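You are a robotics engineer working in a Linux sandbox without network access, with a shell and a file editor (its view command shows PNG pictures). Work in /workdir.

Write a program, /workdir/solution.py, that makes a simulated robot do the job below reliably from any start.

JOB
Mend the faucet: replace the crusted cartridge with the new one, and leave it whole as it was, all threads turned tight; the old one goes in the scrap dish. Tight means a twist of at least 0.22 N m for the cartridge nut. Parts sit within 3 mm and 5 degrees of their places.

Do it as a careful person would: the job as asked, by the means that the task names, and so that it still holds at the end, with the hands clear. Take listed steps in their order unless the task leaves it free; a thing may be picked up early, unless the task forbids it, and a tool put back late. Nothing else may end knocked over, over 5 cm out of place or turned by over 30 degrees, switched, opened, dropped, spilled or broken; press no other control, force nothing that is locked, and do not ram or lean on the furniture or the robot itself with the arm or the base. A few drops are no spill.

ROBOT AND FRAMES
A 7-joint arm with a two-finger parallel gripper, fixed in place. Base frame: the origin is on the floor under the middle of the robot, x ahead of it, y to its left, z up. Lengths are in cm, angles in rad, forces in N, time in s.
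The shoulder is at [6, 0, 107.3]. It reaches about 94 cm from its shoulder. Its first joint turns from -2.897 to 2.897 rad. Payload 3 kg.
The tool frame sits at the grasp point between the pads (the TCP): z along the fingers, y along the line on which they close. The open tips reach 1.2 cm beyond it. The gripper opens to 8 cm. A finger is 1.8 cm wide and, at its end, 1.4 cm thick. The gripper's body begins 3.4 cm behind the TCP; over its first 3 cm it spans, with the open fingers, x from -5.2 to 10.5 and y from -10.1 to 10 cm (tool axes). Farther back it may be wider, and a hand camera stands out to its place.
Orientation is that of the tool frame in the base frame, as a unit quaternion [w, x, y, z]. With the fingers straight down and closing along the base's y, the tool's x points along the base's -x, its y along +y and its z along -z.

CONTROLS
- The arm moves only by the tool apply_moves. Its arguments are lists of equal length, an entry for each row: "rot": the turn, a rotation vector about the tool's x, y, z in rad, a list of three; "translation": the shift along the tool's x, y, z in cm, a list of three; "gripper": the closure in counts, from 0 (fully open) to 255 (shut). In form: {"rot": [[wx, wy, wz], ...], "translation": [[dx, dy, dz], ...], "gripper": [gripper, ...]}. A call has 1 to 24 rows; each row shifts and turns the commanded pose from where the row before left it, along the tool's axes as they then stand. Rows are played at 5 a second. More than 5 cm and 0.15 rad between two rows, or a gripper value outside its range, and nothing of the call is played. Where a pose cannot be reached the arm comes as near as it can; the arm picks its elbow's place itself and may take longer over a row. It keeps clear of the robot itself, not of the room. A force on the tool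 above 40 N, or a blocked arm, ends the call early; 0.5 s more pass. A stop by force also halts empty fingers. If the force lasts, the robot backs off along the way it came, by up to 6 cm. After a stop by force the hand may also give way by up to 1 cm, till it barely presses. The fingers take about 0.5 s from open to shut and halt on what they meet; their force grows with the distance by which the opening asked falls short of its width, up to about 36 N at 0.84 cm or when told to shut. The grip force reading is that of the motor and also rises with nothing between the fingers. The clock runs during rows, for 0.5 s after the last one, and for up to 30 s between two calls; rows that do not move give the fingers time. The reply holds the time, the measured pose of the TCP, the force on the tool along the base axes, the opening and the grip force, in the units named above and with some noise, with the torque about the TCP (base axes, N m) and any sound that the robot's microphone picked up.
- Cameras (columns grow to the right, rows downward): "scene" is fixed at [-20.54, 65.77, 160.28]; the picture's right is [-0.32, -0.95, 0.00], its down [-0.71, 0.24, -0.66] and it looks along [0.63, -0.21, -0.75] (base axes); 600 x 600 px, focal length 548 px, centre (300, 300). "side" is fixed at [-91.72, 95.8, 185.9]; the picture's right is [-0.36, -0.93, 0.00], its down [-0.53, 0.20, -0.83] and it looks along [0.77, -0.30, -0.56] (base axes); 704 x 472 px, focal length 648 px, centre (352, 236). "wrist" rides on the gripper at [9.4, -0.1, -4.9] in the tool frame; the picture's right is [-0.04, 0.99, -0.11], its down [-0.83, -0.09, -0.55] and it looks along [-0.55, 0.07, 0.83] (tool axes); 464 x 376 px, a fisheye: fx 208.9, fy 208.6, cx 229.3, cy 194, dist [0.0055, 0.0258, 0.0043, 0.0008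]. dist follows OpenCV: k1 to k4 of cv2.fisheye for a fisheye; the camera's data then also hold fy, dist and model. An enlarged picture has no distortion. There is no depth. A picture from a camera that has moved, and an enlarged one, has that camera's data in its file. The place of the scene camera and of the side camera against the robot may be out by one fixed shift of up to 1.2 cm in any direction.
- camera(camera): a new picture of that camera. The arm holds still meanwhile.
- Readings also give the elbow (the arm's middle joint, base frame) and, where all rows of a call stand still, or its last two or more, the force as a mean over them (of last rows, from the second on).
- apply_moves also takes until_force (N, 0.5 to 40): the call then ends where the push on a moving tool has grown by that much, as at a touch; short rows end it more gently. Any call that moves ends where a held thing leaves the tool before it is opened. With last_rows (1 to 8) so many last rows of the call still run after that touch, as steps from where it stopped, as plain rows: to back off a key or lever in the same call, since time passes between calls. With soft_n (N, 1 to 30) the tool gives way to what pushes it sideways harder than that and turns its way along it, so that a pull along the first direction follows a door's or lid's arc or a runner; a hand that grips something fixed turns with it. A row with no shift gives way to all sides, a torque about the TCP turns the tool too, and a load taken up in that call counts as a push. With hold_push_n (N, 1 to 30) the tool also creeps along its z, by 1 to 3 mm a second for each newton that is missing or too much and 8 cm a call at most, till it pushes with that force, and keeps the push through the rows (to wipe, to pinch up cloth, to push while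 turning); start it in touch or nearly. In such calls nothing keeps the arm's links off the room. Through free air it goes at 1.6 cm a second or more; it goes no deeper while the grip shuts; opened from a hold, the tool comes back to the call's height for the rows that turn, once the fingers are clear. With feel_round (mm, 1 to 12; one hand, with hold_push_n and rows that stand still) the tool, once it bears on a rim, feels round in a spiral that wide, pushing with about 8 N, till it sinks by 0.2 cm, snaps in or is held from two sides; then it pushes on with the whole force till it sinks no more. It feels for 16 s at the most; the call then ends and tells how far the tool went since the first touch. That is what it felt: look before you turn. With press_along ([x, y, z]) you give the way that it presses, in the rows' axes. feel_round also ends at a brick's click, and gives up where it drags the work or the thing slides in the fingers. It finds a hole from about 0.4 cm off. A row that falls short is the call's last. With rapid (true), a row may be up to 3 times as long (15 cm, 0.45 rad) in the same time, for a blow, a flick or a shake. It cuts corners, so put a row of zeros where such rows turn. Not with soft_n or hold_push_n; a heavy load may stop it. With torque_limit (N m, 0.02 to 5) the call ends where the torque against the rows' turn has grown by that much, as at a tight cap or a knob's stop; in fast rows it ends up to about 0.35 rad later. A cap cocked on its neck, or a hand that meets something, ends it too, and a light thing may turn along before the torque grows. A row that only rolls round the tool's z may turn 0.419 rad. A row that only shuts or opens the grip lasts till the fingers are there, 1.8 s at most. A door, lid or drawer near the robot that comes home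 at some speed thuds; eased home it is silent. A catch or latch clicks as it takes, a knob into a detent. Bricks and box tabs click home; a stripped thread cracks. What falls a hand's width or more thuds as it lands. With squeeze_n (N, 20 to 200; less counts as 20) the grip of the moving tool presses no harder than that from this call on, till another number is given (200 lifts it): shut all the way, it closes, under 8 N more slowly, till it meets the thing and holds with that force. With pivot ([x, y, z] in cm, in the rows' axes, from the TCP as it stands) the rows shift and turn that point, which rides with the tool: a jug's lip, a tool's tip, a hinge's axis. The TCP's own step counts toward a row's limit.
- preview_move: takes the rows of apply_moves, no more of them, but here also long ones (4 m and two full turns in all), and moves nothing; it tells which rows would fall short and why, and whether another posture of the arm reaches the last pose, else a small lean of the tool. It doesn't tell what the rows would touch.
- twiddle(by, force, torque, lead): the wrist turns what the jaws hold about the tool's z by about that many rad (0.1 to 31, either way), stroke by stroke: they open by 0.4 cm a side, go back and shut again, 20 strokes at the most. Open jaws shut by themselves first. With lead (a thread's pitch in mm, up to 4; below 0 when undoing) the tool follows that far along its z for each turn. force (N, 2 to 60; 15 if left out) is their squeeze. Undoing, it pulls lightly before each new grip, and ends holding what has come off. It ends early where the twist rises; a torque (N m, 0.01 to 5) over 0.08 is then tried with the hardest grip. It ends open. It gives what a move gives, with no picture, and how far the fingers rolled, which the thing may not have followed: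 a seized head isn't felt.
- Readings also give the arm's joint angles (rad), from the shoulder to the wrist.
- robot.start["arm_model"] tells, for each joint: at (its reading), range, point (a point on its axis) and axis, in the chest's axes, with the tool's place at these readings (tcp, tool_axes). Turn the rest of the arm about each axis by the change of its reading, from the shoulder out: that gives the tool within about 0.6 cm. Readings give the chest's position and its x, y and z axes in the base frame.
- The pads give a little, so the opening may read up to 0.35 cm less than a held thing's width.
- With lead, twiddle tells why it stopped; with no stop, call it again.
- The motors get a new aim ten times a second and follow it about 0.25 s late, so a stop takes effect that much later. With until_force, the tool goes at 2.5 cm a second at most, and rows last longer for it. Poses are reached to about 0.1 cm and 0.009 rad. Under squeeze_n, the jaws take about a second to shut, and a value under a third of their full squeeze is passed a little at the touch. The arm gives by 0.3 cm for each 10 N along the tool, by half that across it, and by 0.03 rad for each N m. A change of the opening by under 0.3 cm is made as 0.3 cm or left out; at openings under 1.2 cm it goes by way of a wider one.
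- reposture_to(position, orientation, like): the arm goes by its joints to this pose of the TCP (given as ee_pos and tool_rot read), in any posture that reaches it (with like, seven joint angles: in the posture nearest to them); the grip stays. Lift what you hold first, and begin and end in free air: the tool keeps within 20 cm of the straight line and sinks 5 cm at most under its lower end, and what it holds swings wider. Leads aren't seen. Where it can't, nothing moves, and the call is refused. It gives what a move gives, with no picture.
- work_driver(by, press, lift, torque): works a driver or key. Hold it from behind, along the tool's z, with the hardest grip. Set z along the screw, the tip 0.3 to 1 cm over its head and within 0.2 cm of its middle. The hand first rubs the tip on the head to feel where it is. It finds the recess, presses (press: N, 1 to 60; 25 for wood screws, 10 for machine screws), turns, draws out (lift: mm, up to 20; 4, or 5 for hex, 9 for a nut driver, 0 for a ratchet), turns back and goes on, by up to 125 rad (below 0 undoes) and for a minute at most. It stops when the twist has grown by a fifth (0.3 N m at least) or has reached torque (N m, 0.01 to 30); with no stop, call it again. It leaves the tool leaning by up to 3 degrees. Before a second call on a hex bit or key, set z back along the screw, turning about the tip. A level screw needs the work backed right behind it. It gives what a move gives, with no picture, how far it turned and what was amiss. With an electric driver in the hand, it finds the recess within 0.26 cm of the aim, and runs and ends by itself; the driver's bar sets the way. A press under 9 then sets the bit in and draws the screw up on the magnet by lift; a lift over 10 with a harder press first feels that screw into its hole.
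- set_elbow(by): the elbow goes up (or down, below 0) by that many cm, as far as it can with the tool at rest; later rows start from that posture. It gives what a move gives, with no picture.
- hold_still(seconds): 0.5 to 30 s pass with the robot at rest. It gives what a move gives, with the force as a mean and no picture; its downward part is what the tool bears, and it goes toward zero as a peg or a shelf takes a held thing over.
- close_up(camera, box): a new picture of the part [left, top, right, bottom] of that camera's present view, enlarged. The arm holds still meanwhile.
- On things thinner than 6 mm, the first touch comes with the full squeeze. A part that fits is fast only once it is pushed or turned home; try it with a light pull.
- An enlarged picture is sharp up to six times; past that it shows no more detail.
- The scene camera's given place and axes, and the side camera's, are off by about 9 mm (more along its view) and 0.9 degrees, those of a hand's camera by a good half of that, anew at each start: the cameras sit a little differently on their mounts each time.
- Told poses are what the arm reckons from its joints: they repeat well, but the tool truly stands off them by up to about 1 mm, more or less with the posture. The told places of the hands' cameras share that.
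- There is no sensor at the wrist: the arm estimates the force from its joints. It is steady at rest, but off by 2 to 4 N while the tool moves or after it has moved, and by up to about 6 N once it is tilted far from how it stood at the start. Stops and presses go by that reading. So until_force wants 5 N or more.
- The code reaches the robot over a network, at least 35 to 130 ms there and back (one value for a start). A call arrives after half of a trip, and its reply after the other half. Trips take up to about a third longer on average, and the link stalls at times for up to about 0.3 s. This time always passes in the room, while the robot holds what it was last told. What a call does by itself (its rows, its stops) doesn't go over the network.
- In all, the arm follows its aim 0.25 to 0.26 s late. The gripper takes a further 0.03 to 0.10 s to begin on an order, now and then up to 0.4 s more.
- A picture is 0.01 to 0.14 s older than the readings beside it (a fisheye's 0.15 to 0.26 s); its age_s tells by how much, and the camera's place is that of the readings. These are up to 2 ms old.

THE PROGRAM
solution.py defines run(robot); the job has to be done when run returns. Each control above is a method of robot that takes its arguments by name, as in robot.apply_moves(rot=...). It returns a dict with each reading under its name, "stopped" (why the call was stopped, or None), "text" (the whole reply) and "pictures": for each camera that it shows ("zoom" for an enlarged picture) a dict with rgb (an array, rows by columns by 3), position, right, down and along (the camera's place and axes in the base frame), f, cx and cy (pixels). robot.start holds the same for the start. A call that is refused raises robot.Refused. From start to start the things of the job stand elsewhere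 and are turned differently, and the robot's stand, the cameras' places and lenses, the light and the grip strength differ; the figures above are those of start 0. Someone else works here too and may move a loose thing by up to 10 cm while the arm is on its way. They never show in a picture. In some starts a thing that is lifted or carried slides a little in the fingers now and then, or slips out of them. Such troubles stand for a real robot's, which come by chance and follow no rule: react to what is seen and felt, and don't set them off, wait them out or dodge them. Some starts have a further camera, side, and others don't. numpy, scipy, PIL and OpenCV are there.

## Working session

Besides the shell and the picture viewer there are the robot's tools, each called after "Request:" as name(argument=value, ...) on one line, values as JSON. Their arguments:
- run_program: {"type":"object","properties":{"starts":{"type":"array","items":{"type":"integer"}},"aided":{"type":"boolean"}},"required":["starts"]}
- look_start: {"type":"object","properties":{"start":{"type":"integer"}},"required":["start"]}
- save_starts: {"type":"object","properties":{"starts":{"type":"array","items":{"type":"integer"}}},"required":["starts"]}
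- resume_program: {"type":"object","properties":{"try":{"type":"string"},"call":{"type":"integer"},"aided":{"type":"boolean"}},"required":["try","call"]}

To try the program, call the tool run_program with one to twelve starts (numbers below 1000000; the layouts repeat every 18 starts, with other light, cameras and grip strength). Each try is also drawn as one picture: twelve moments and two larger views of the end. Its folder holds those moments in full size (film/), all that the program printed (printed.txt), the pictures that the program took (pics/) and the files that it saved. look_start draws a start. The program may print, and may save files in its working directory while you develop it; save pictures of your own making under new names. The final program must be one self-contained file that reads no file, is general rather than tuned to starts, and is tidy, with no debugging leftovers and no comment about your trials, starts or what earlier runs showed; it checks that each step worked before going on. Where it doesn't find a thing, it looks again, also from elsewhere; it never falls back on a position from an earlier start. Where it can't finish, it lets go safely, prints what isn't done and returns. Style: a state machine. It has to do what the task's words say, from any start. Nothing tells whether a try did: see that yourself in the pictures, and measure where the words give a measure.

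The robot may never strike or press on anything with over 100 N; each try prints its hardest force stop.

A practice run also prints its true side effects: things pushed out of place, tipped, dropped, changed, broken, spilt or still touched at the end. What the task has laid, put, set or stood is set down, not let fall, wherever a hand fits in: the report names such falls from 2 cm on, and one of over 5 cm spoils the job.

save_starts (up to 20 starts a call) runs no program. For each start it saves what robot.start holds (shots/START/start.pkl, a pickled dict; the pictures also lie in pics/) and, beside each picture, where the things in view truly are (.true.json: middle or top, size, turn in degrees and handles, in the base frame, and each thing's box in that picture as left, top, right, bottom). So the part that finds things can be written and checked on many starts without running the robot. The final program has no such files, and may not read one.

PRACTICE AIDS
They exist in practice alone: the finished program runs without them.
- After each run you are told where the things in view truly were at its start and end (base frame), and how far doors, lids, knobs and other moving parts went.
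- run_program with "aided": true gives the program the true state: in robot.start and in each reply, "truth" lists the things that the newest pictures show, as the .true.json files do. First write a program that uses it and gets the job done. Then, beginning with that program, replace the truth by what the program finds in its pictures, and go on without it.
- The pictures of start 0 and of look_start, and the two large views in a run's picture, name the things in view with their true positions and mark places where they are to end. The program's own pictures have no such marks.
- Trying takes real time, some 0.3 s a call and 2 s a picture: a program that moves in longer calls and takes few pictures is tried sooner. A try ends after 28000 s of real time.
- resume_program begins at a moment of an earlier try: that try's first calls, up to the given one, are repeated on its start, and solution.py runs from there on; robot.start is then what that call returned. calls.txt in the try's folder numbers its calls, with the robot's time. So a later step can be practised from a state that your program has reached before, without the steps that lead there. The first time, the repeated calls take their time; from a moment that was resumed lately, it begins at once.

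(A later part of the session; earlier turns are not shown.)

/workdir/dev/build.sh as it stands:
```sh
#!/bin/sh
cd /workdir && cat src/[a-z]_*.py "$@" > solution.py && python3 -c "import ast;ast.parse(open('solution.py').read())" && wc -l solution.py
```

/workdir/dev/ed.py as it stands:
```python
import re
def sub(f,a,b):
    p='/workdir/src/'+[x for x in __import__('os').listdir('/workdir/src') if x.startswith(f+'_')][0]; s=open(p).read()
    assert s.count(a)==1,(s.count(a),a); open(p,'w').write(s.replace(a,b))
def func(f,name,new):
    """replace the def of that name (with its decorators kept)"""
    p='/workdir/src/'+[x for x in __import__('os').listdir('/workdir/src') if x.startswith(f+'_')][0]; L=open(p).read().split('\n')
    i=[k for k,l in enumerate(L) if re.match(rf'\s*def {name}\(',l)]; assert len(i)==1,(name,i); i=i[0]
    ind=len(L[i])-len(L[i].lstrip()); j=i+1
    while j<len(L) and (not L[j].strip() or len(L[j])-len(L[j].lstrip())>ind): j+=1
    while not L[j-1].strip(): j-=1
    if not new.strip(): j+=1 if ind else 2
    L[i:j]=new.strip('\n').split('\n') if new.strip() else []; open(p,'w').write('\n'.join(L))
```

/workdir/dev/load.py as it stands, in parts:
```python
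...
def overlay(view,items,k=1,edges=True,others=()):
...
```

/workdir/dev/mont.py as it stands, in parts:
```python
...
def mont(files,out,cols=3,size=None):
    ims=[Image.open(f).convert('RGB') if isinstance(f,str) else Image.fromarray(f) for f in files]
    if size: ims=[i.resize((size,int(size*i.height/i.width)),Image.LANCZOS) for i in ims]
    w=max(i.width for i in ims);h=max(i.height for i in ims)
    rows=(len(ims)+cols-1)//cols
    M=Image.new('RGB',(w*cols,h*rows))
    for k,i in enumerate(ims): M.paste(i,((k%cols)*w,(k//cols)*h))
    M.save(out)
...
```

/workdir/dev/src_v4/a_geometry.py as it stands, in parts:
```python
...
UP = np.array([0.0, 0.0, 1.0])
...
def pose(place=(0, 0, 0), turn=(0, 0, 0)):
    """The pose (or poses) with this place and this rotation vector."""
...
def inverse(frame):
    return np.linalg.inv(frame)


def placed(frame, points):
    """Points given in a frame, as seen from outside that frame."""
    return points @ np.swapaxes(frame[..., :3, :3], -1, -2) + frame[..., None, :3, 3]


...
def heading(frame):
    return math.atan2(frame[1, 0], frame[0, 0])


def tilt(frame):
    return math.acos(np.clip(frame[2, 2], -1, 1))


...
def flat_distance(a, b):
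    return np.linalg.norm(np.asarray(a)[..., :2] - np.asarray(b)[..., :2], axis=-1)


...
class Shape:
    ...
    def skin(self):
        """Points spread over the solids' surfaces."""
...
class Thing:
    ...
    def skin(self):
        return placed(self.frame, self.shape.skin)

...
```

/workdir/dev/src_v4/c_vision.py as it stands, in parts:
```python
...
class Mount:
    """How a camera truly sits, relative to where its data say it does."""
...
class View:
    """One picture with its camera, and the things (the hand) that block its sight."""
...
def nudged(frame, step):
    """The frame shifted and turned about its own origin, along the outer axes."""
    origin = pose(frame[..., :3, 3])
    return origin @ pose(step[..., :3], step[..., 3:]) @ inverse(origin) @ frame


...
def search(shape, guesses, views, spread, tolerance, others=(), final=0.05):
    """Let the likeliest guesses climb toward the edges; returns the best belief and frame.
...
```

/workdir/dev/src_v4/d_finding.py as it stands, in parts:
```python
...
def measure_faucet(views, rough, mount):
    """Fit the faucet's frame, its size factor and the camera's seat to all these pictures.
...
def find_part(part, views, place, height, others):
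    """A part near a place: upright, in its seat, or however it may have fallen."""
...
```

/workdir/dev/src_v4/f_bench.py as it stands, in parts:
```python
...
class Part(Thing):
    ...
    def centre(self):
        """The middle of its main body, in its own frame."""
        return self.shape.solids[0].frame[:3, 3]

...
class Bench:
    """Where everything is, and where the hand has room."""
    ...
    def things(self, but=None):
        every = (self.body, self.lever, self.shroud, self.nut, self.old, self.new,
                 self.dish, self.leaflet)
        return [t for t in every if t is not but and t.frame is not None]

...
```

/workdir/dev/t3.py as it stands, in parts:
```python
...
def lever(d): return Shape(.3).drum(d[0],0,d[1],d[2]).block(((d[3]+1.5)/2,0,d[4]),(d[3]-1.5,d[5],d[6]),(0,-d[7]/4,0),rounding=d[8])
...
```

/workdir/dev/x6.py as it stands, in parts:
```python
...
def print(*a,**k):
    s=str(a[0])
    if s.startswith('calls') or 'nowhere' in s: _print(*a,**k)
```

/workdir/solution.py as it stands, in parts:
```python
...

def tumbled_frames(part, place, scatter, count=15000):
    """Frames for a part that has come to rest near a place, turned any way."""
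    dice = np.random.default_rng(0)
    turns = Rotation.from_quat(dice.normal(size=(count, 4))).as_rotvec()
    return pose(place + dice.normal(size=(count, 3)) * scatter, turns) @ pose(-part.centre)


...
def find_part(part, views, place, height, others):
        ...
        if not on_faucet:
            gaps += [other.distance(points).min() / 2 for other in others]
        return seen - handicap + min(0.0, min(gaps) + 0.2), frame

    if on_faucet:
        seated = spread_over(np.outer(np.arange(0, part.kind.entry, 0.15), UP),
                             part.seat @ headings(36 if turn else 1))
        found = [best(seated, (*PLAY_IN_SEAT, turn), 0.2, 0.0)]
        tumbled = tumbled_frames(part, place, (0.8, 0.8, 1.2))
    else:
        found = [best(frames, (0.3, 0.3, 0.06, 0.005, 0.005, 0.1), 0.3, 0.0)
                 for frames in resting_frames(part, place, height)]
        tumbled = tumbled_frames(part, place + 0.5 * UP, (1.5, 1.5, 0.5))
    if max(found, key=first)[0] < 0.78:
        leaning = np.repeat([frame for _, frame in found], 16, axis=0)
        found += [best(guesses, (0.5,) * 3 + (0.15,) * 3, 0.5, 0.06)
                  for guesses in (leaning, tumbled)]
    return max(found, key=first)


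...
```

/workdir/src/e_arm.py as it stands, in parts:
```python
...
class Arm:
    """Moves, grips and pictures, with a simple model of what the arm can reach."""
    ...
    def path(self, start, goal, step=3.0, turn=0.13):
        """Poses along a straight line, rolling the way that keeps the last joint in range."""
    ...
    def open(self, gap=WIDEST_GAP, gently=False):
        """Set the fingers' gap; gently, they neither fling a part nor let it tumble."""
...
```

View /tmp/m259.png

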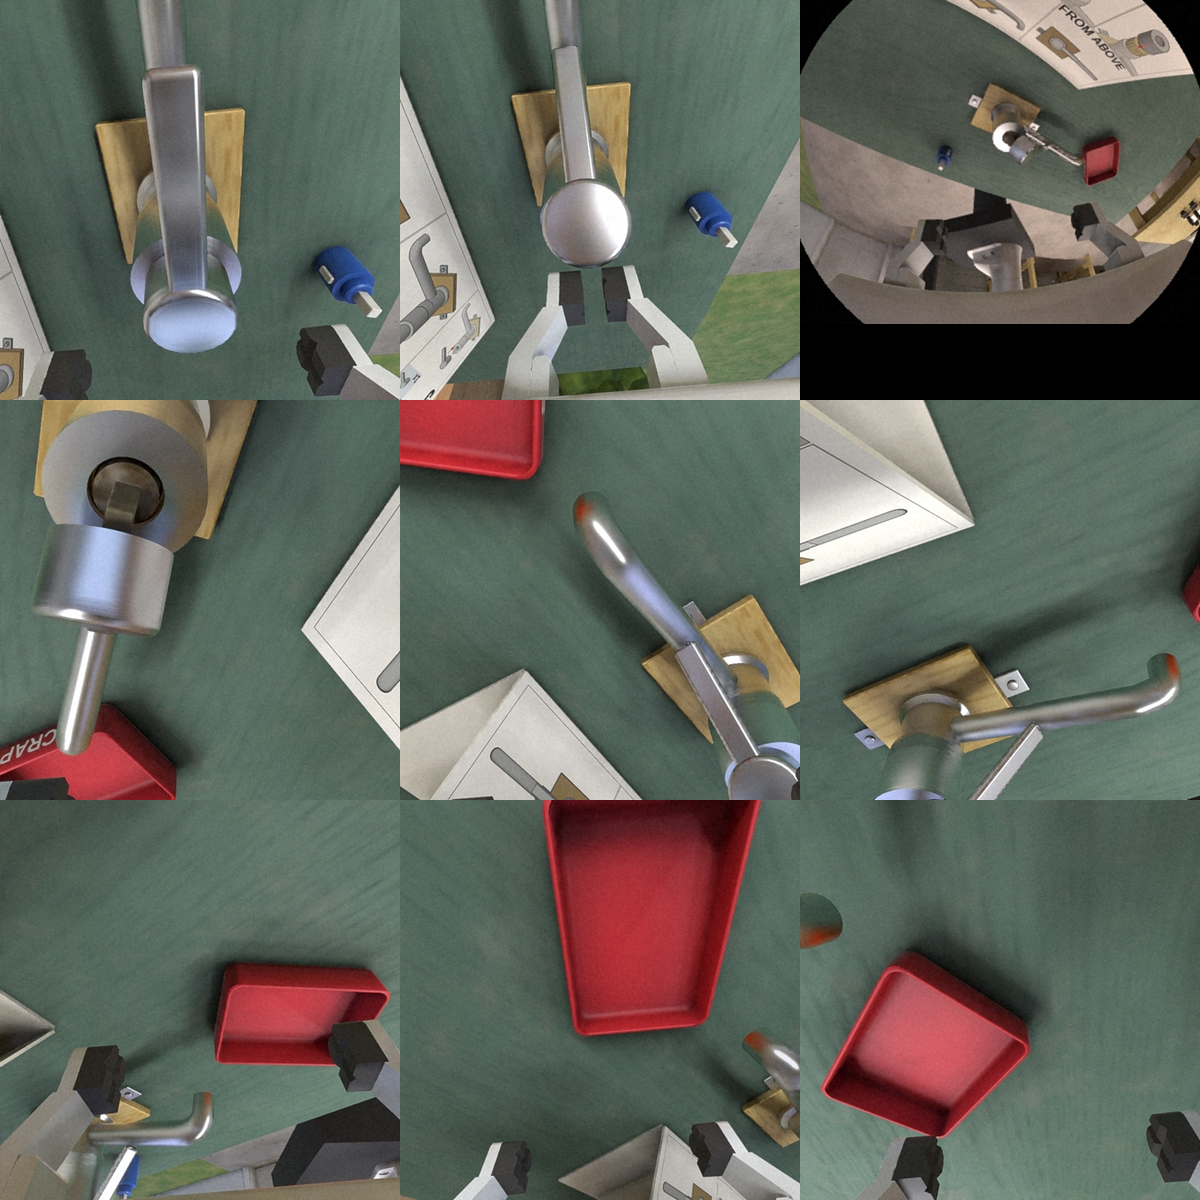

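```bash
cd /workdir && cat dev/tail.py dev/mkresume2.py dev/load.py; sed -n 1,118p src/c_vision.py; cat dev/t16.py | head -50; ls runs/091_start259/pics/*.png | xargs -n1 basename | tr '\n' ' '
```

```text
# ======== development recorder ========
import faulthandler, pickle, sys, time as _t
_T0=_t.time()
_LOG=open('log.txt','w'); _REC=[]; _J=[None]
def _log(*a):
    _LOG.write(" ".join(map(str,a))+"\n"); _LOG.flush()
def _f(F): return 'None' if F is None else f"({F[0,3]:.2f},{F[1,3]:.2f},{F[2,3]:.2f}) y{math.degrees(heading(F)):.1f} t{math.degrees(tilt(F)):.1f}"
class _Spy:
    def __init__(s,r): s._r=r; s.start=r.start; s.Refused=r.Refused; s.truth={}; s.n=0; s.pics=0; s._see(r.start)
    def _see(s,r):
        for t in r.get('truth') or []: s.truth[t['name']]=t
    def __getattr__(s,name):
        def f(**k):
            faulthandler.dump_traceback_later(240,exit=True,file=_LOG)
            if _t.time()-_T0>3600: raise SystemExit('too long')
            r=getattr(s._r,name)(**k); s.n+=1; s._see(r)
            if r.get('pictures'): s.pics+=1
            if name not in('hold_still','camera','close_up','preview_move'):
                o={a:b for a,b in k.items() if a not in('rot','translation','gripper')}
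                _log(f"      {s.n} {name[:7]} t={r['time_s']} n={len(k.get('rot',[]))} {o or ''} p={r['ee_pos']} F={r['force']} Mz={r['moment'][2]} gap={r['finger_gap']} j7={r['joint angles'][6]} j3={r['joint angles'][2]} cy={s.truth.get('new cartridge',{}).get('yaw')}",r.get('heard') or '',r.get('fingers rolled') or '',(r['stopped'] or '')[:70])
            return r
        return f
def _true(name):
    for k,t in _J[0].robot.truth.items():
        if name in k and 'centre' in t:
            c=np.array(t['centre']); y=math.radians(t['yaw'])
            if name=='lever' and t['tilt']<5: c=c-(t['size'][0]-t['size'][1])/2*level(y)
            return f"TRUE ({c[0]:.2f},{c[1]:.2f},{t['foot_top_z'][0]}) y{t['yaw']} t{t['tilt']}"
    return ''
_search=search
def search(shape,guesses,views,*a,**k):
    t=_t.time(); r=_search(shape,guesses,views,*a,**k)
    _log(f"    search<{sys._getframe(1).f_code.co_name} pic{_J[0].robot.pics} b={r[0]:.2f} {_f(r[1])} n={len(guesses)} {_t.time()-t:.1f}s",_true(_J[0].part.name) if _J[0].steps else '')
    _REC.append(('fit',sys._getframe(1).f_code.co_name,_J[0].part.name if _J[0].steps else '',[v._id for v in views],r,{t.name:t.frame for t in _J[0].bench.things()} if _J[0].bench else {},_J[0].bench.size if _J[0].bench else 1,_J[0].arm.mount.error))
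    return r
_init=View.__init__
def _vinit(s,picture,mount=None,blockers=()):
    _init(s,picture,mount,blockers); s._id=len(_REC); j=_J[0]
    p=dict(picture); p['rgb']=cv2.imencode('.jpg',s.rgb,[1,98,7,0x111111])[1]
    _REC.append(('view',p,(j.arm.frame,j.arm.gap) if blockers else None,dict(j.robot.truth) if j else {}))
View.__init__=_vinit
def _wrap(name):
    f=getattr(Job,name)
    def g(s):
        _log(f"{name.upper()} n={s.robot.n}",*((s.part.name,_f(s.part.frame),_true(s.part.name)) if s.steps else ()))
        try: r=f(s)
        except Exception as e: _log('  !!',repr(e)); raise
        if name=='measure':
            b=s.bench; _log('  MEASURED',_f(b.body.frame),f'size {b.size:.3f} lever {11.6*b.size:.2f}',np.round(s.arm.mount.error[:3,3],2),_true('shroud'),s.robot.truth.get('faucet scrap',{}).get('top'),s.robot.truth.get('faucet lever',{}).get('size'),s.robot.truth.get('faucet lever',{}).get('foot_top_z'),'\n  leaflet',_f(None if b.leaflet.frame is None else b.leaflet.frame@pose((0,9.5,0))),_true('leaflet'),'\n  dish',_f(b.dish.frame),'new',_f(b.new.frame),_true('new'))
        return r
    setattr(Job,name,g)
for _s in State:
    if _s is not State.END: _wrap(_s.name.lower())
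_print=print
def print(*a,**k):
    if k or not str(a[0]).startswith('The ') or 'mended' in a[0]: _print(*a,**k)
def run(robot):
    t=_t.time(); j=_J[0]=Job(_Spy(robot))
    try: j.run()
    finally:
        pickle.dump(_REC,open('rec.pkl','wb')); print('calls',j.robot.n,'pics',j.robot.pics,'real',round(_t.time()-t))
exec(open('/workdir/dev/load.py').read())
d='/workdir/runs/054_start158/pics/'; m=Mount()
def V(n):
    p=json.load(open(d+n+'.json')); p['rgb']=np.array(Image.open(d+n+'.png').convert('RGB')); return View(p,m)
views=[V(n) for n in '020_zoom 026_zoom 032_zoom 037_zoom 042_zoom 006_wrist 009_wrist 013_wrist'.split()]
f=[f for f in Rec('053_start140').fits if f[2].startswith('new')][0]
body,size=measure_faucet(views,f[5]['faucet body'],m); h=body[2,3]
F={k:v.tolist() for k,v in f[5].items()}; F['faucet body']=body.tolist()
F['cartridge nut']=pose((75.7,6.1,h)).tolist(); F['shroud']=pose((73.2,21.2,h)).tolist()
y=math.radians(-100); F['lever']=pose(np.array((50,50,h))-3.65*level(y),y*UP).tolist()
print(body[:3,3],size,m.error[:3,3],file=sys.stderr)
print(f'''
_F={F}
def _survey(j):
    b=j.bench=Bench(j.arm,np.array(_F['faucet body']),{size}); j.arm.mount.error=np.array({m.error.tolist()}); b.inland[:]=20
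    for t in (b.lever,b.shroud,b.nut,b.old,b.new,b.dish,b.leaflet): t.frame=np.array(_F[t.name])
    b.map_top(j.look_down_on(b.body.place,0))
    j.steps=[(p,Goal.SEAT) for p in [b.new,b.nut,b.shroud,b.lever]]
    return State.SEEK
Job.survey=_survey
_run=run
def run(robot):
    robot.start['pictures']=robot.camera(camera='wrist')['pictures']; _run(robot)
''')
import glob,pickle,json,sys,time
from PIL import Image
sys.path.insert(0,'/workdir/dev')
from mont import mont
for f in sorted(glob.glob(__import__('os').environ.get('SRC','/workdir/src')+'/[a-z]_*.py')): exec(compile(open(f).read(),f,'exec'))
np.set_printoptions(precision=3,suppress=True,linewidth=170)
def overlay(view,items,k=1,edges=True,others=()):
    im=cv2.resize(view.rgb,None,fx=k,fy=k,interpolation=cv2.INTER_CUBIC).copy()
    if edges:
        p=np.rint((view.edges[0][np.unique(view.edges[1])]+.5)*k-.5).astype(int).clip(0,np.array(im.shape[1::-1])-1); im[p[:,1],p[:,0]]=(255,255,255)
    for shape,frame in items:
        m=visible_match(shape,frame,view,others); c=m.closeness(.05)
        for p,w,cc in zip(m.pixels,m.weight,c):
            if w>0: cv2.circle(im,tuple(int(round((v+.5)*k-.5)) for v in p),2,(0,255,255) if cc>.5 else (255,0,0),-1)
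    return im
class Rec:
    def __init__(s,run):
        s.R=pickle.load(open(f'/workdir/runs/{run}/rec.pkl','rb')); s.mount=Mount(); s.c={}
        s.fits=[r for r in s.R if r[0]=='fit']; s.ids=[i for i,r in enumerate(s.R) if r[0]=='view' and r[2] is not None]
        s.mount.error=s.fits[-1][7]; s.size=s.fits[-1][6]
    def view(s,i):
        if i not in s.c:
            _,p,h,t=s.R[i]; p=dict(p); p['rgb']=cv2.imdecode(p['rgb'],1)
            v=s.c[i]=View(p,s.mount if h else None,[Thing('p',PALM,h[0]),Thing('f',fingers(h[1]),h[0])] if h else ()); v.truth=t; v.tool=h and h[0]
        return s.c[i]
    def pic(s,n): return s.view(s.ids[n-1])
    def shape(s,name):
        for k,v in (('lever',LEVER),('shroud',SHROUD),('nut',NUT),('cartridge',CARTRIDGE),('body',BODY)):
            if k in name: return v.scaled(s.size)
        return DISH if 'dish' in name else LEAFLET
    def things(s,fit,but=None): return [Thing(k,s.shape(k),f) for k,f in fit[5].items() if k!=but]
# ------------------------------------------------------------------ vision

EDGE_BINS = 12


class Mount:
    """How a camera truly sits, relative to where its data say it does."""

    def __init__(self):
        self.error = pose()


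class View:
    """One picture with its camera, and the things (the hand) that block its sight."""

    def __init__(self, picture, mount=None, blockers=()):
        self.rgb = np.asarray(picture["rgb"])
        self.size = np.array(self.rgb.shape[1::-1])
        self.told = pose(picture["position"])
        self.told[:3, :3] = np.column_stack([picture[k] for k in ("right", "down", "along")])
        self.focal = np.array([picture["f"], picture.get("fy", picture["f"])])
        self.centre = np.array([picture["cx"], picture["cy"]]) - 0.5
        self.fisheye = picture["dist"] if picture.get("model") == "fisheye" else None
        self.mount = mount or Mount()
        self.blockers = list(blockers)

    @property
    def frame(self):
        return self.told @ self.mount.error

    @property
    def eye(self):
        return self.frame[:3, 3]

    def lens(self, local):
        """Pixels of points given in the camera's own frame."""
        xy, z = local[..., :2], local[..., 2:]
        if self.fisheye is None:
            return self.centre + self.focal * xy / np.maximum(z, 1e-3)
        radius = np.linalg.norm(xy, axis=-1, keepdims=True) + 1e-9
        angle = np.arctan2(radius, z)
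        bent = angle * np.polyval([*self.fisheye[::-1], 1], angle ** 2)
        return self.centre + self.focal * xy * bent / radius

    def project(self, points):
        return self.lens(placed(inverse(self.frame), points))

    def index(self, pixels):
        """Rows and columns of these pixels, and which of them lie in the picture."""
        whole = np.rint(np.clip(pixels, 0, self.size - 1)).astype(np.int32)
        inside = ((whole > 1) & (whole < self.size - 2)).all(-1)
        if self.fisheye is not None:
            inside &= np.linalg.norm(pixels - self.centre, axis=-1) < 0.49 * self.size[0]
        return whole[..., 1], whole[..., 0], inside

    def sample(self, image, points):
        """The image's values where these points show, and which of them show at all."""
        rows, columns, inside = self.index(self.project(points))
        return image[rows, columns], inside

    def open_to(self, points, others=(), margin=0.15):
        """Which points are hidden neither by the hand nor by these other things."""
        free = np.ones(len(points), bool)
        for thing in (*self.blockers, *others):
            free &= ~thing.hides(points, self.eye, margin)
        return free

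    @cached_property
    def tint(self):
        """How much redder and how much bluer than the green bench each pixel is."""
        tone = np.log(cv2.GaussianBlur(self.rgb.astype(np.float32), (0, 0), 1.2) + 8)
        tint = tone[..., [0, 2]] - tone[..., 1:2]
        steps = np.arange(-0.6, 0.07, 0.02)
        pixels = tint.reshape(-1, 2)
        counts = np.histogramdd(pixels, [steps] * 2, weights=np.clip(-pixels.sum(1), 0, 0.3) ** 2)
        counts = ndimage.gaussian_filter(counts[0], 1)
        return tint - steps[list(np.unravel_index(counts.argmax(), counts.shape))] - 0.01

    @cached_property
    def colours(self):
        """Masks of the pixels that look like the bench, stand out from it, are red, or blue."""
        redder, bluer = self.tint[..., 0], self.tint[..., 1]
        bench = np.hypot(redder, bluer) < 0.11
        grey = np.log(cv2.GaussianBlur(self.rgb.mean(2), (0, 0), 1.0) + 10)
        contrast = cv2.morphologyEx(grey, cv2.MORPH_GRADIENT, np.ones((5, 5), np.uint8))
        return {"bench": bench, "other": ~bench, "odd": ~bench | (contrast > 0.25),
                "red": redder > 0.7, "blue": (bluer > 0.35) & (redder < 0)}

    @cached_property
    def edges(self):
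        """Edge points, and for each direction and pixel the nearest one that runs that way."""
        tone = np.log(cv2.GaussianBlur(self.rgb.astype(np.float32), (0, 0), 1.0) + 25)
        grey = tone.mean(2, keepdims=True)
        hue = cv2.GaussianBlur(tone - grey, (0, 0), 0.7)
        tone = np.dstack([grey, hue])
        gx, gy = (cv2.Sobel(tone, cv2.CV_32F, *d, scale=1 / 8) for d in ((1, 0), (0, 1)))
        xx, yy, xy = (gx * gx).sum(2), (gy * gy).sum(2), (gx * gy).sum(2)
        angle = 0.5 * np.arctan2(2 * xy, xx - yy)
        strength = np.sqrt((xx + yy + np.hypot(xx - yy, 2 * xy)) / 2)
        floor = max(2.6 * np.percentile(strength[strength > 0], 35), 0.007)
        grain = cv2.medianBlur(np.minimum(200 * strength / floor, 250).astype(np.uint8), 15)
        floor = floor * np.maximum(grain / 100, 1)
        normal = np.dstack([np.cos(angle), np.sin(angle)])
        slope = (normal * np.minimum(strength / floor * 100, 30000)[..., None]).astype(np.int16)
        thin = cv2.Canny(slope[..., 0].copy(), slope[..., 1].copy(), 100, 200, L2gradient=True)
        rows, columns = np.nonzero(thin)
        n = normal[rows, columns]
        before, on, after = (
            ndimage.map_coordinates(strength, [rows + k * n[:, 1], columns + k * n[:, 0]],
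                                    order=1, mode="nearest") for k in (-1, 0, 1))
        offset = (after - before) / np.maximum(2 * (2 * on - before - after), 1e-6)
        points = np.c_[columns, rows] + np.clip(offset, -0.7, 0.7)[:, None] * n
        points = np.vstack([points, [-1e4, -1e4]])
        nearest = np.full((EDGE_BINS, *thin.shape), len(points) - 1, np.int32)
        for k in range(EDGE_BINS):
            off_course = np.abs(wrap(2 * (angle[rows, columns] - k * math.pi / EDGE_BINS))) / 2
            chosen = np.flatnonzero(off_course < 0.3)
            if len(chosen):
exec(open('/workdir/dev/load.py').read())
class Rb: pass
rb=Rb(); rb.start=pickle.load(open('/workdir/shots/0/start.pkl','rb'))
runs=[f'044_start{k}' for k in range(112,124)]+[f'057_start{k}' for k in (164,165,176)]+['053_start142','058_start143','058_start145','058_start162']
import collections; tally=collections.Counter(); tmax=0
for n,run in enumerate(runs):
    r=Rec(run); fits=[f for f in r.fits if f[2].startswith('crust')] or r.fits[-1:]
    f=fits[0]; arm=Arm(rb); arm.reading=dict(arm.reading); b=Bench(arm,f[5]['faucet body'],f[6])
    if len(f[5])<8: continue
    for t in (b.lever,b.shroud,b.nut,b.old,b.new,b.dish,b.leaflet): t.frame=f[5][t.name]
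    b.map_top([r.pic(i) for i in (1,2,3)])
    for k in range(int(sys.argv[1])):
        rng=np.random.default_rng(100*n+k)
        for t in (b.lever,b.shroud,b.nut,b.old,b.new): t.frame=f[5][t.name]
        part=[b.lever,b.shroud,b.nut,b.new][k%4]; u=rng.uniform(0.3,1.1); c=u*part.place+(1-u)*b.body.place; part.frame=None
        while True:
            place=c+np.r_[rng.normal(size=2)*6,0]
            faces=list(resting_frames(part,place,b.height)); q=rng.integers(1,len(faces))
            if part is b.new and q==2: continue
            fr=faces[q][rng.integers(len(faces[q]))]
            if b.room(part.shape,fr,with_top=False)>0 and b.from_edge(fr[None,:3,3])[0]>2 and placed(inverse(b.leaflet.frame),fr[None,:3,3])[0,1]<0: break
        part.frame=fr; res=''; tried=[]
        for it in range(12):
            t0=time.time(); g,h=b.choose_grasp(part,True,tried)
            if g is None:
                nb=b.neighbour(part)
                if nb is not None: nb.frame=None; res+='n'; continue
                try: s,e=b.choose_drag(part,tried)
                except Trouble as e: res+='!'; break
                tried.append(s); part.frame=e@inverse(s)@part.frame; res+='d'; continue
            tried.append(part.frame@g); arm.reading['finger_gap']=h.width*b.size; ih=inverse(g)
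            T=b.choose_set_down(part,ih,b.free_spots(part),6); tmax=max(tmax,time.time()-t0)
            if T is None: res+='?'; break
            F=T@ih
            if tilt(F)<RIGHTS_ITSELF: res+='U'; break
            res+='s'; F=nudged(F,np.r_[0,0,0,turn_between(F[:3,2],F[:3,2]*[1,1,0])]); part.frame=F
            if part is b.lever:
                x=np.cross(UP,F[:3,2]); x=x*np.sign(x@F[:3,0]+1e-9); x=unit(x-0.14*UP); F[:3,0]=x; F[:3,1]=np.cross(F[:3,2],x)
            part.frame=raised(F,b.height+part.shape.solids[0].half[0]-part.middle[2])
        tally[res]+=1
        if len(res)>3 or res[-1]!='U': print(run,part.name,q,res,part.middle.round(),placed(inverse(b.body.frame),fr[None,:3,3])[0].round(),flush=True)
print(tally,tmax)
000_scene.png 000_side.png 000_wrist.png 001_scene.png 006_wrist.png 009_wrist.png 012_wrist.png 018_zoom.png 025_zoom.png 031_zoom.png 036_zoom.png 041_zoom.png 049_zoom.png 060_zoom.png 072_wrist.png 077_wrist.png 082_wrist.png 088_zoom.png 093_zoom.png 098_zoom.png 103_zoom.png 108_zoom.png 113_zoom.png 119_zoom.png 124_zoom.png 128_zoom.png 134_zoom.png 139_zoom.png 143_zoom.png 149_zoom.png 154_zoom.png 158_zoom.png 163_zoom.png 167_zoom.png 172_zoom.png 176_zoom.png 181_zoom.png 185_zoom.png 190_zoom.png 194_zoom.png 198_zoom.png 205_wrist.png 210_wrist.png 215_wrist.png 219_wrist.png 225_zoom.png 229_zoom.png 233_zoom.png 238_zoom.png 242_zoom.png 246_zoom.png 251_zoom.png 255_zoom.png 259_zoom.png 
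```

```bash
cd /workdir && cat > dev/t17.py <<'E'
exec(open('/workdir/dev/load.py').read())
d='/workdir/runs/091_start259/pics/'; m=Mount()
def V(n):
    p=json.load(open(d+n+'.json')); p['rgb']=np.array(Image.open(d+n+'.png').convert('RGB')); return View(p,m)
import os
if os.path.exists('/tmp/259.pkl'): body,size,m.error=pickle.load(open('/tmp/259.pkl','rb'))
else:
    views=[V(n) for n in '018_zoom 025_zoom 031_zoom 036_zoom 041_zoom 006_wrist 009_wrist 012_wrist'.split()]
    body,size=measure_faucet(views,pose((26,54,73.4),math.radians(-49)*UP),m); pickle.dump((body,size,m.error),open('/tmp/259.pkl','wb'))
class Rb: pass
rb=Rb(); rb.start=pickle.load(open('/workdir/shots/0/start.pkl','rb'))
arm=Arm(rb); b=Bench(arm,body,size); seat=b.lever.frame; b.lever.frame=None
print(body[:3,3],size)
names=sorted(x[:-4] for x in os.listdir(d) if x.endswith('zoom.png'))[7:]
if __name__=='__main__':
    mont('/tmp/m.png',9,200,[d+n+'.png' for n in names]) if False else None
    print(names)
E
python3 dev/t17.py; cat dev/mont.py; cd runs/091_start259/pics; python3 /workdir/dev/mont.py /tmp/m259.png 6 220 1[1-9]*_zoom.png
```

```text
[25.912 54.041 73.379] 0.9462640700284838
['088_zoom', '093_zoom', '098_zoom', '103_zoom', '108_zoom', '113_zoom', '119_zoom', '124_zoom', '128_zoom', '134_zoom', '139_zoom', '143_zoom', '149_zoom', '154_zoom', '158_zoom', '163_zoom', '167_zoom', '172_zoom', '176_zoom', '181_zoom', '185_zoom', '190_zoom', '194_zoom', '198_zoom', '225_zoom', '229_zoom', '233_zoom', '238_zoom', '242_zoom', '246_zoom', '251_zoom', '255_zoom', '259_zoom']
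import sys,numpy as np
from PIL import Image
def mont(files,out,cols=3,size=None):
    ims=[Image.open(f).convert('RGB') if isinstance(f,str) else Image.fromarray(f) for f in files]
    if size: ims=[i.resize((size,int(size*i.height/i.width)),Image.LANCZOS) for i in ims]
    w=max(i.width for i in ims);h=max(i.height for i in ims)
    rows=(len(ims)+cols-1)//cols
    M=Image.new('RGB',(w*cols,h*rows))
    for k,i in enumerate(ims): M.paste(i,((k%cols)*w,(k//cols)*h))
    M.save(out)
if __name__=='__main__':
    mont(sys.argv[4:],sys.argv[1],int(sys.argv[2]),int(sys.argv[3]) or None)
```

View /tmp/m259.png

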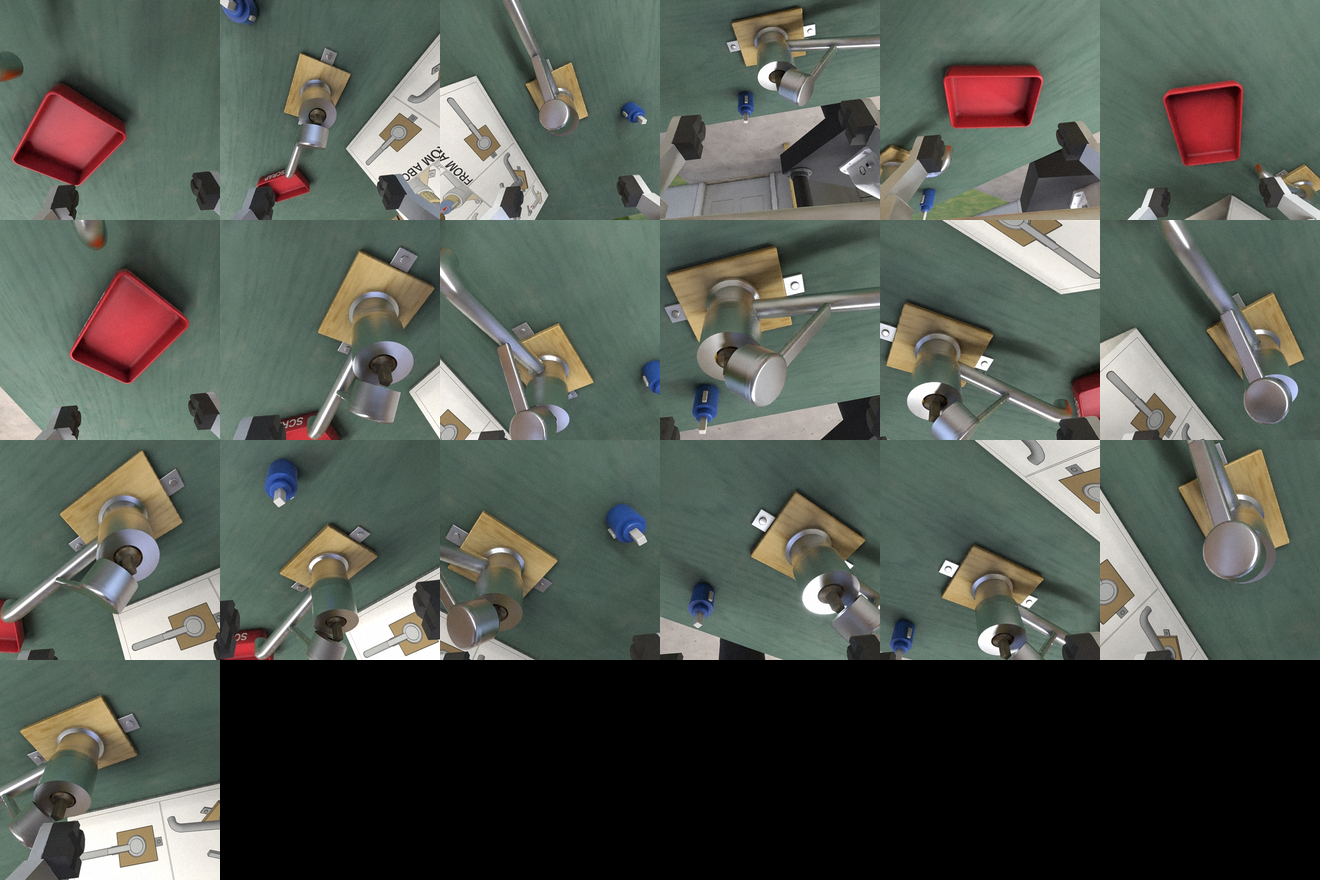

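```bash
cd /workdir && cat > dev/t18.py <<'E'
__name__='x'
exec(open('/workdir/dev/t17.py').read())
views=[V(n) for n in ('119_zoom','124_zoom','128_zoom')]
part=b.lever; others=b.things()
top=1+max(t.skin[:,2].max() for t in others if flat_distance(t.place,b.body.place)<1)-1.5
place=np.array([*body[:2,3],top])
def show(tag,r):
    F=inverse(body)@r[1]; print(tag,round(r[0],2),placed(F,part.centre[None])[0],round(math.degrees(tilt(F))),round(math.degrees(heading(F))),flush=True)
print(placed(inverse(body),place[None]))
t=time.time(); show('now',find_part(part,views,place,b.height,others)); print(time.time()-t)
g=nudged(body@pose((2.5,0,12),(0,0.85,0))@pose(-part.centre),np.random.default_rng(0).normal(size=(2000,6))*[.7,.7,.7,.15,.15,.15])
r=search(part.shape,g,views,(0.5,)*3+(0.15,)*3,0.5,others); show('true',r); pickle.dump(r[1],open('/tmp/259true.pkl','wb'))
mont([overlay(v,[(part.shape,r[1])],1,False,others) for v in views],'/tmp/m.png',3,440)
def tf(part,place,scatter,count,seed):
    dice=np.random.default_rng(seed)
    turns=Rotation.from_quat(dice.normal(size=(count,4))).as_rotvec()
    return pose(place+dice.normal(size=(count,3))*scatter,turns)@pose(-part.centre)
for sc,n in (((.8,.8,1.2),15000),((1.8,1.8,1.2),15000),((1.8,1.8,1.2),40000)):
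    for seed in range(4):
        t=time.time(); show(f'{sc} {n} {seed}',search(part.shape,tf(part,place,sc,n,seed),views,(0.5,)*3+(0.15,)*3,0.5,others))
    print(time.time()-t)
E
python3 dev/t18.py
```

```text
[25.912 54.041 73.379] 0.9462640700284838
[[ 0.     0.    11.215]]
now 0.48 [ 1.816  0.499 10.538] 40 -2
3.321047782897949
true 0.62 [ 2.116 -0.049 12.016] 47 0
(0.8, 0.8, 1.2) 15000 0 0.54 [ 1.816  0.499 10.538] 40 -2
(0.8, 0.8, 1.2) 15000 1 0.64 [ 2.108  0.072 11.744] 50 1
(0.8, 0.8, 1.2) 15000 2 0.62 [ 2.053  0.055 11.689] 49 0
(0.8, 0.8, 1.2) 15000 3 0.6 [ 2.131 -0.038 11.962] 47 0
1.8696367740631104
(1.8, 1.8, 1.2) 15000 0 0.62 [ 2.091  0.034 11.846] 50 1
(1.8, 1.8, 1.2) 15000 1 0.61 [ 2.094  0.015 11.833] 50 1
(1.8, 1.8, 1.2) 15000 2 0.59 [ 2.248 -0.294 11.588] 50 5
(1.8, 1.8, 1.2) 15000 3 0.62 [ 2.119 -0.038 12.018] 47 0
1.8522629737854004
(1.8, 1.8, 1.2) 40000 0 0.62 [ 2.114 -0.037 12.035] 47 0
(1.8, 1.8, 1.2) 40000 1 0.62 [ 2.117 -0.043 12.012] 47 0
(1.8, 1.8, 1.2) 40000 2 0.62 [ 2.116 -0.037 12.031] 47 0
(1.8, 1.8, 1.2) 40000 3 0.62 [ 2.117 -0.037 12.027] 47 0
3.6924514770507812
```

View /tmp/m.png

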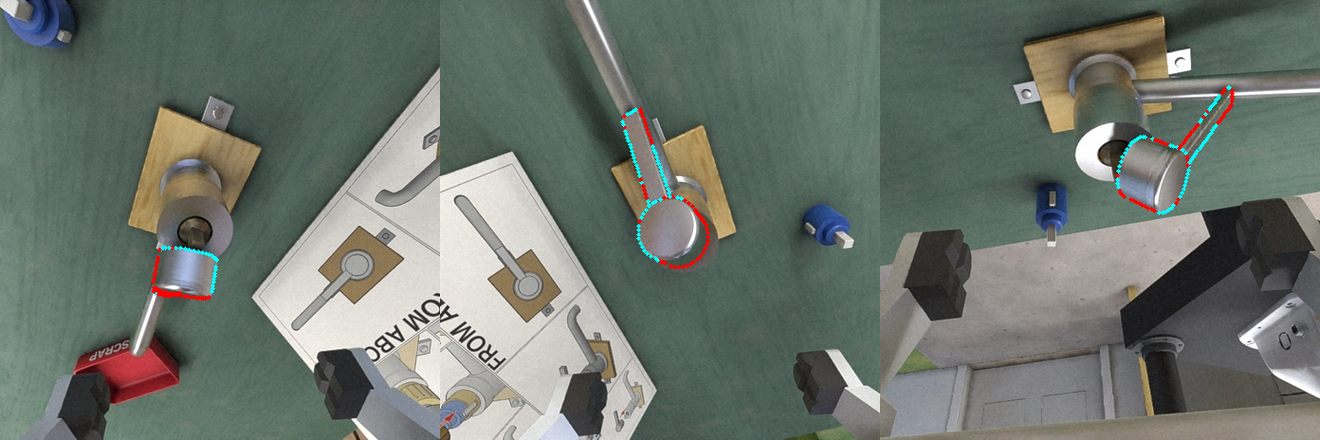

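```bash
cd /workdir && python3 - <<'E'
exec(open('/workdir/dev/ed.py').read())
sub('d','def tumbled_frames(part, place, scatter, count=15000):','def tumbled_frames(part, place, scatter, count):')
sub('d','tumbled_frames(part, place, (0.8, 0.8, 1.2))','tumbled_frames(part, place, (1.5, 1.5, 1.2), 60000)')
sub('d','tumbled_frames(part, place + 0.5 * UP, (1.5, 1.5, 0.5))','tumbled_frames(part, place + 0.5 * UP, (1.5, 1.5, 0.5), 15000)')
E
dev/build.sh; cp solution.py dev/clean_v7.py; dev/build.sh dev/tail.py
```

```text
2075 solution.py
2138 solution.py
```

Request:
run_program(starts=[259], aided=true)

```text
start 259: the program ran to its end; ended at 685 s after 352 calls; force stops 0; side effects: none; picture: runs/092_start259/film.png
truly, at the start (base frame, cm): new cartridge middle [10.5, 51.1, 76.6], turned 115.0 degrees; faucet shroud middle [26.0, 54.0, 81.4], turned -49.0 degrees; faucet lever middle [28.3, 51.4, 84.6], turned -49.0 degrees; faucet scrap top [45.2, 33.5, 73.8], turned -93.0 degrees; scrap dish middle [45.2, 33.5, 74.9], turned -93.0 degrees
truly, at the end (base frame, cm): new cartridge middle [25.9, 53.9, 81.9], turned -48.0 degrees; faucet shroud middle [26.0, 54.0, 81.4], turned -47.0 degrees; faucet lever middle [28.3, 51.4, 84.6], turned -49.0 degrees; crusted cartridge middle [45.3, 33.6, 77.0], turned -10.0 degrees; faucet scrap top [45.2, 33.5, 73.8], turned -93.0 degrees; leaflet middle [38.1, 76.4, 86.4], turned -55.0 degrees; scrap dish middle [45.2, 33.5, 74.9], turned -93.0 degrees
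park (lever): it slipped out of the fingers
The faucet is mended.
calls 352 pics 49 real 530
```

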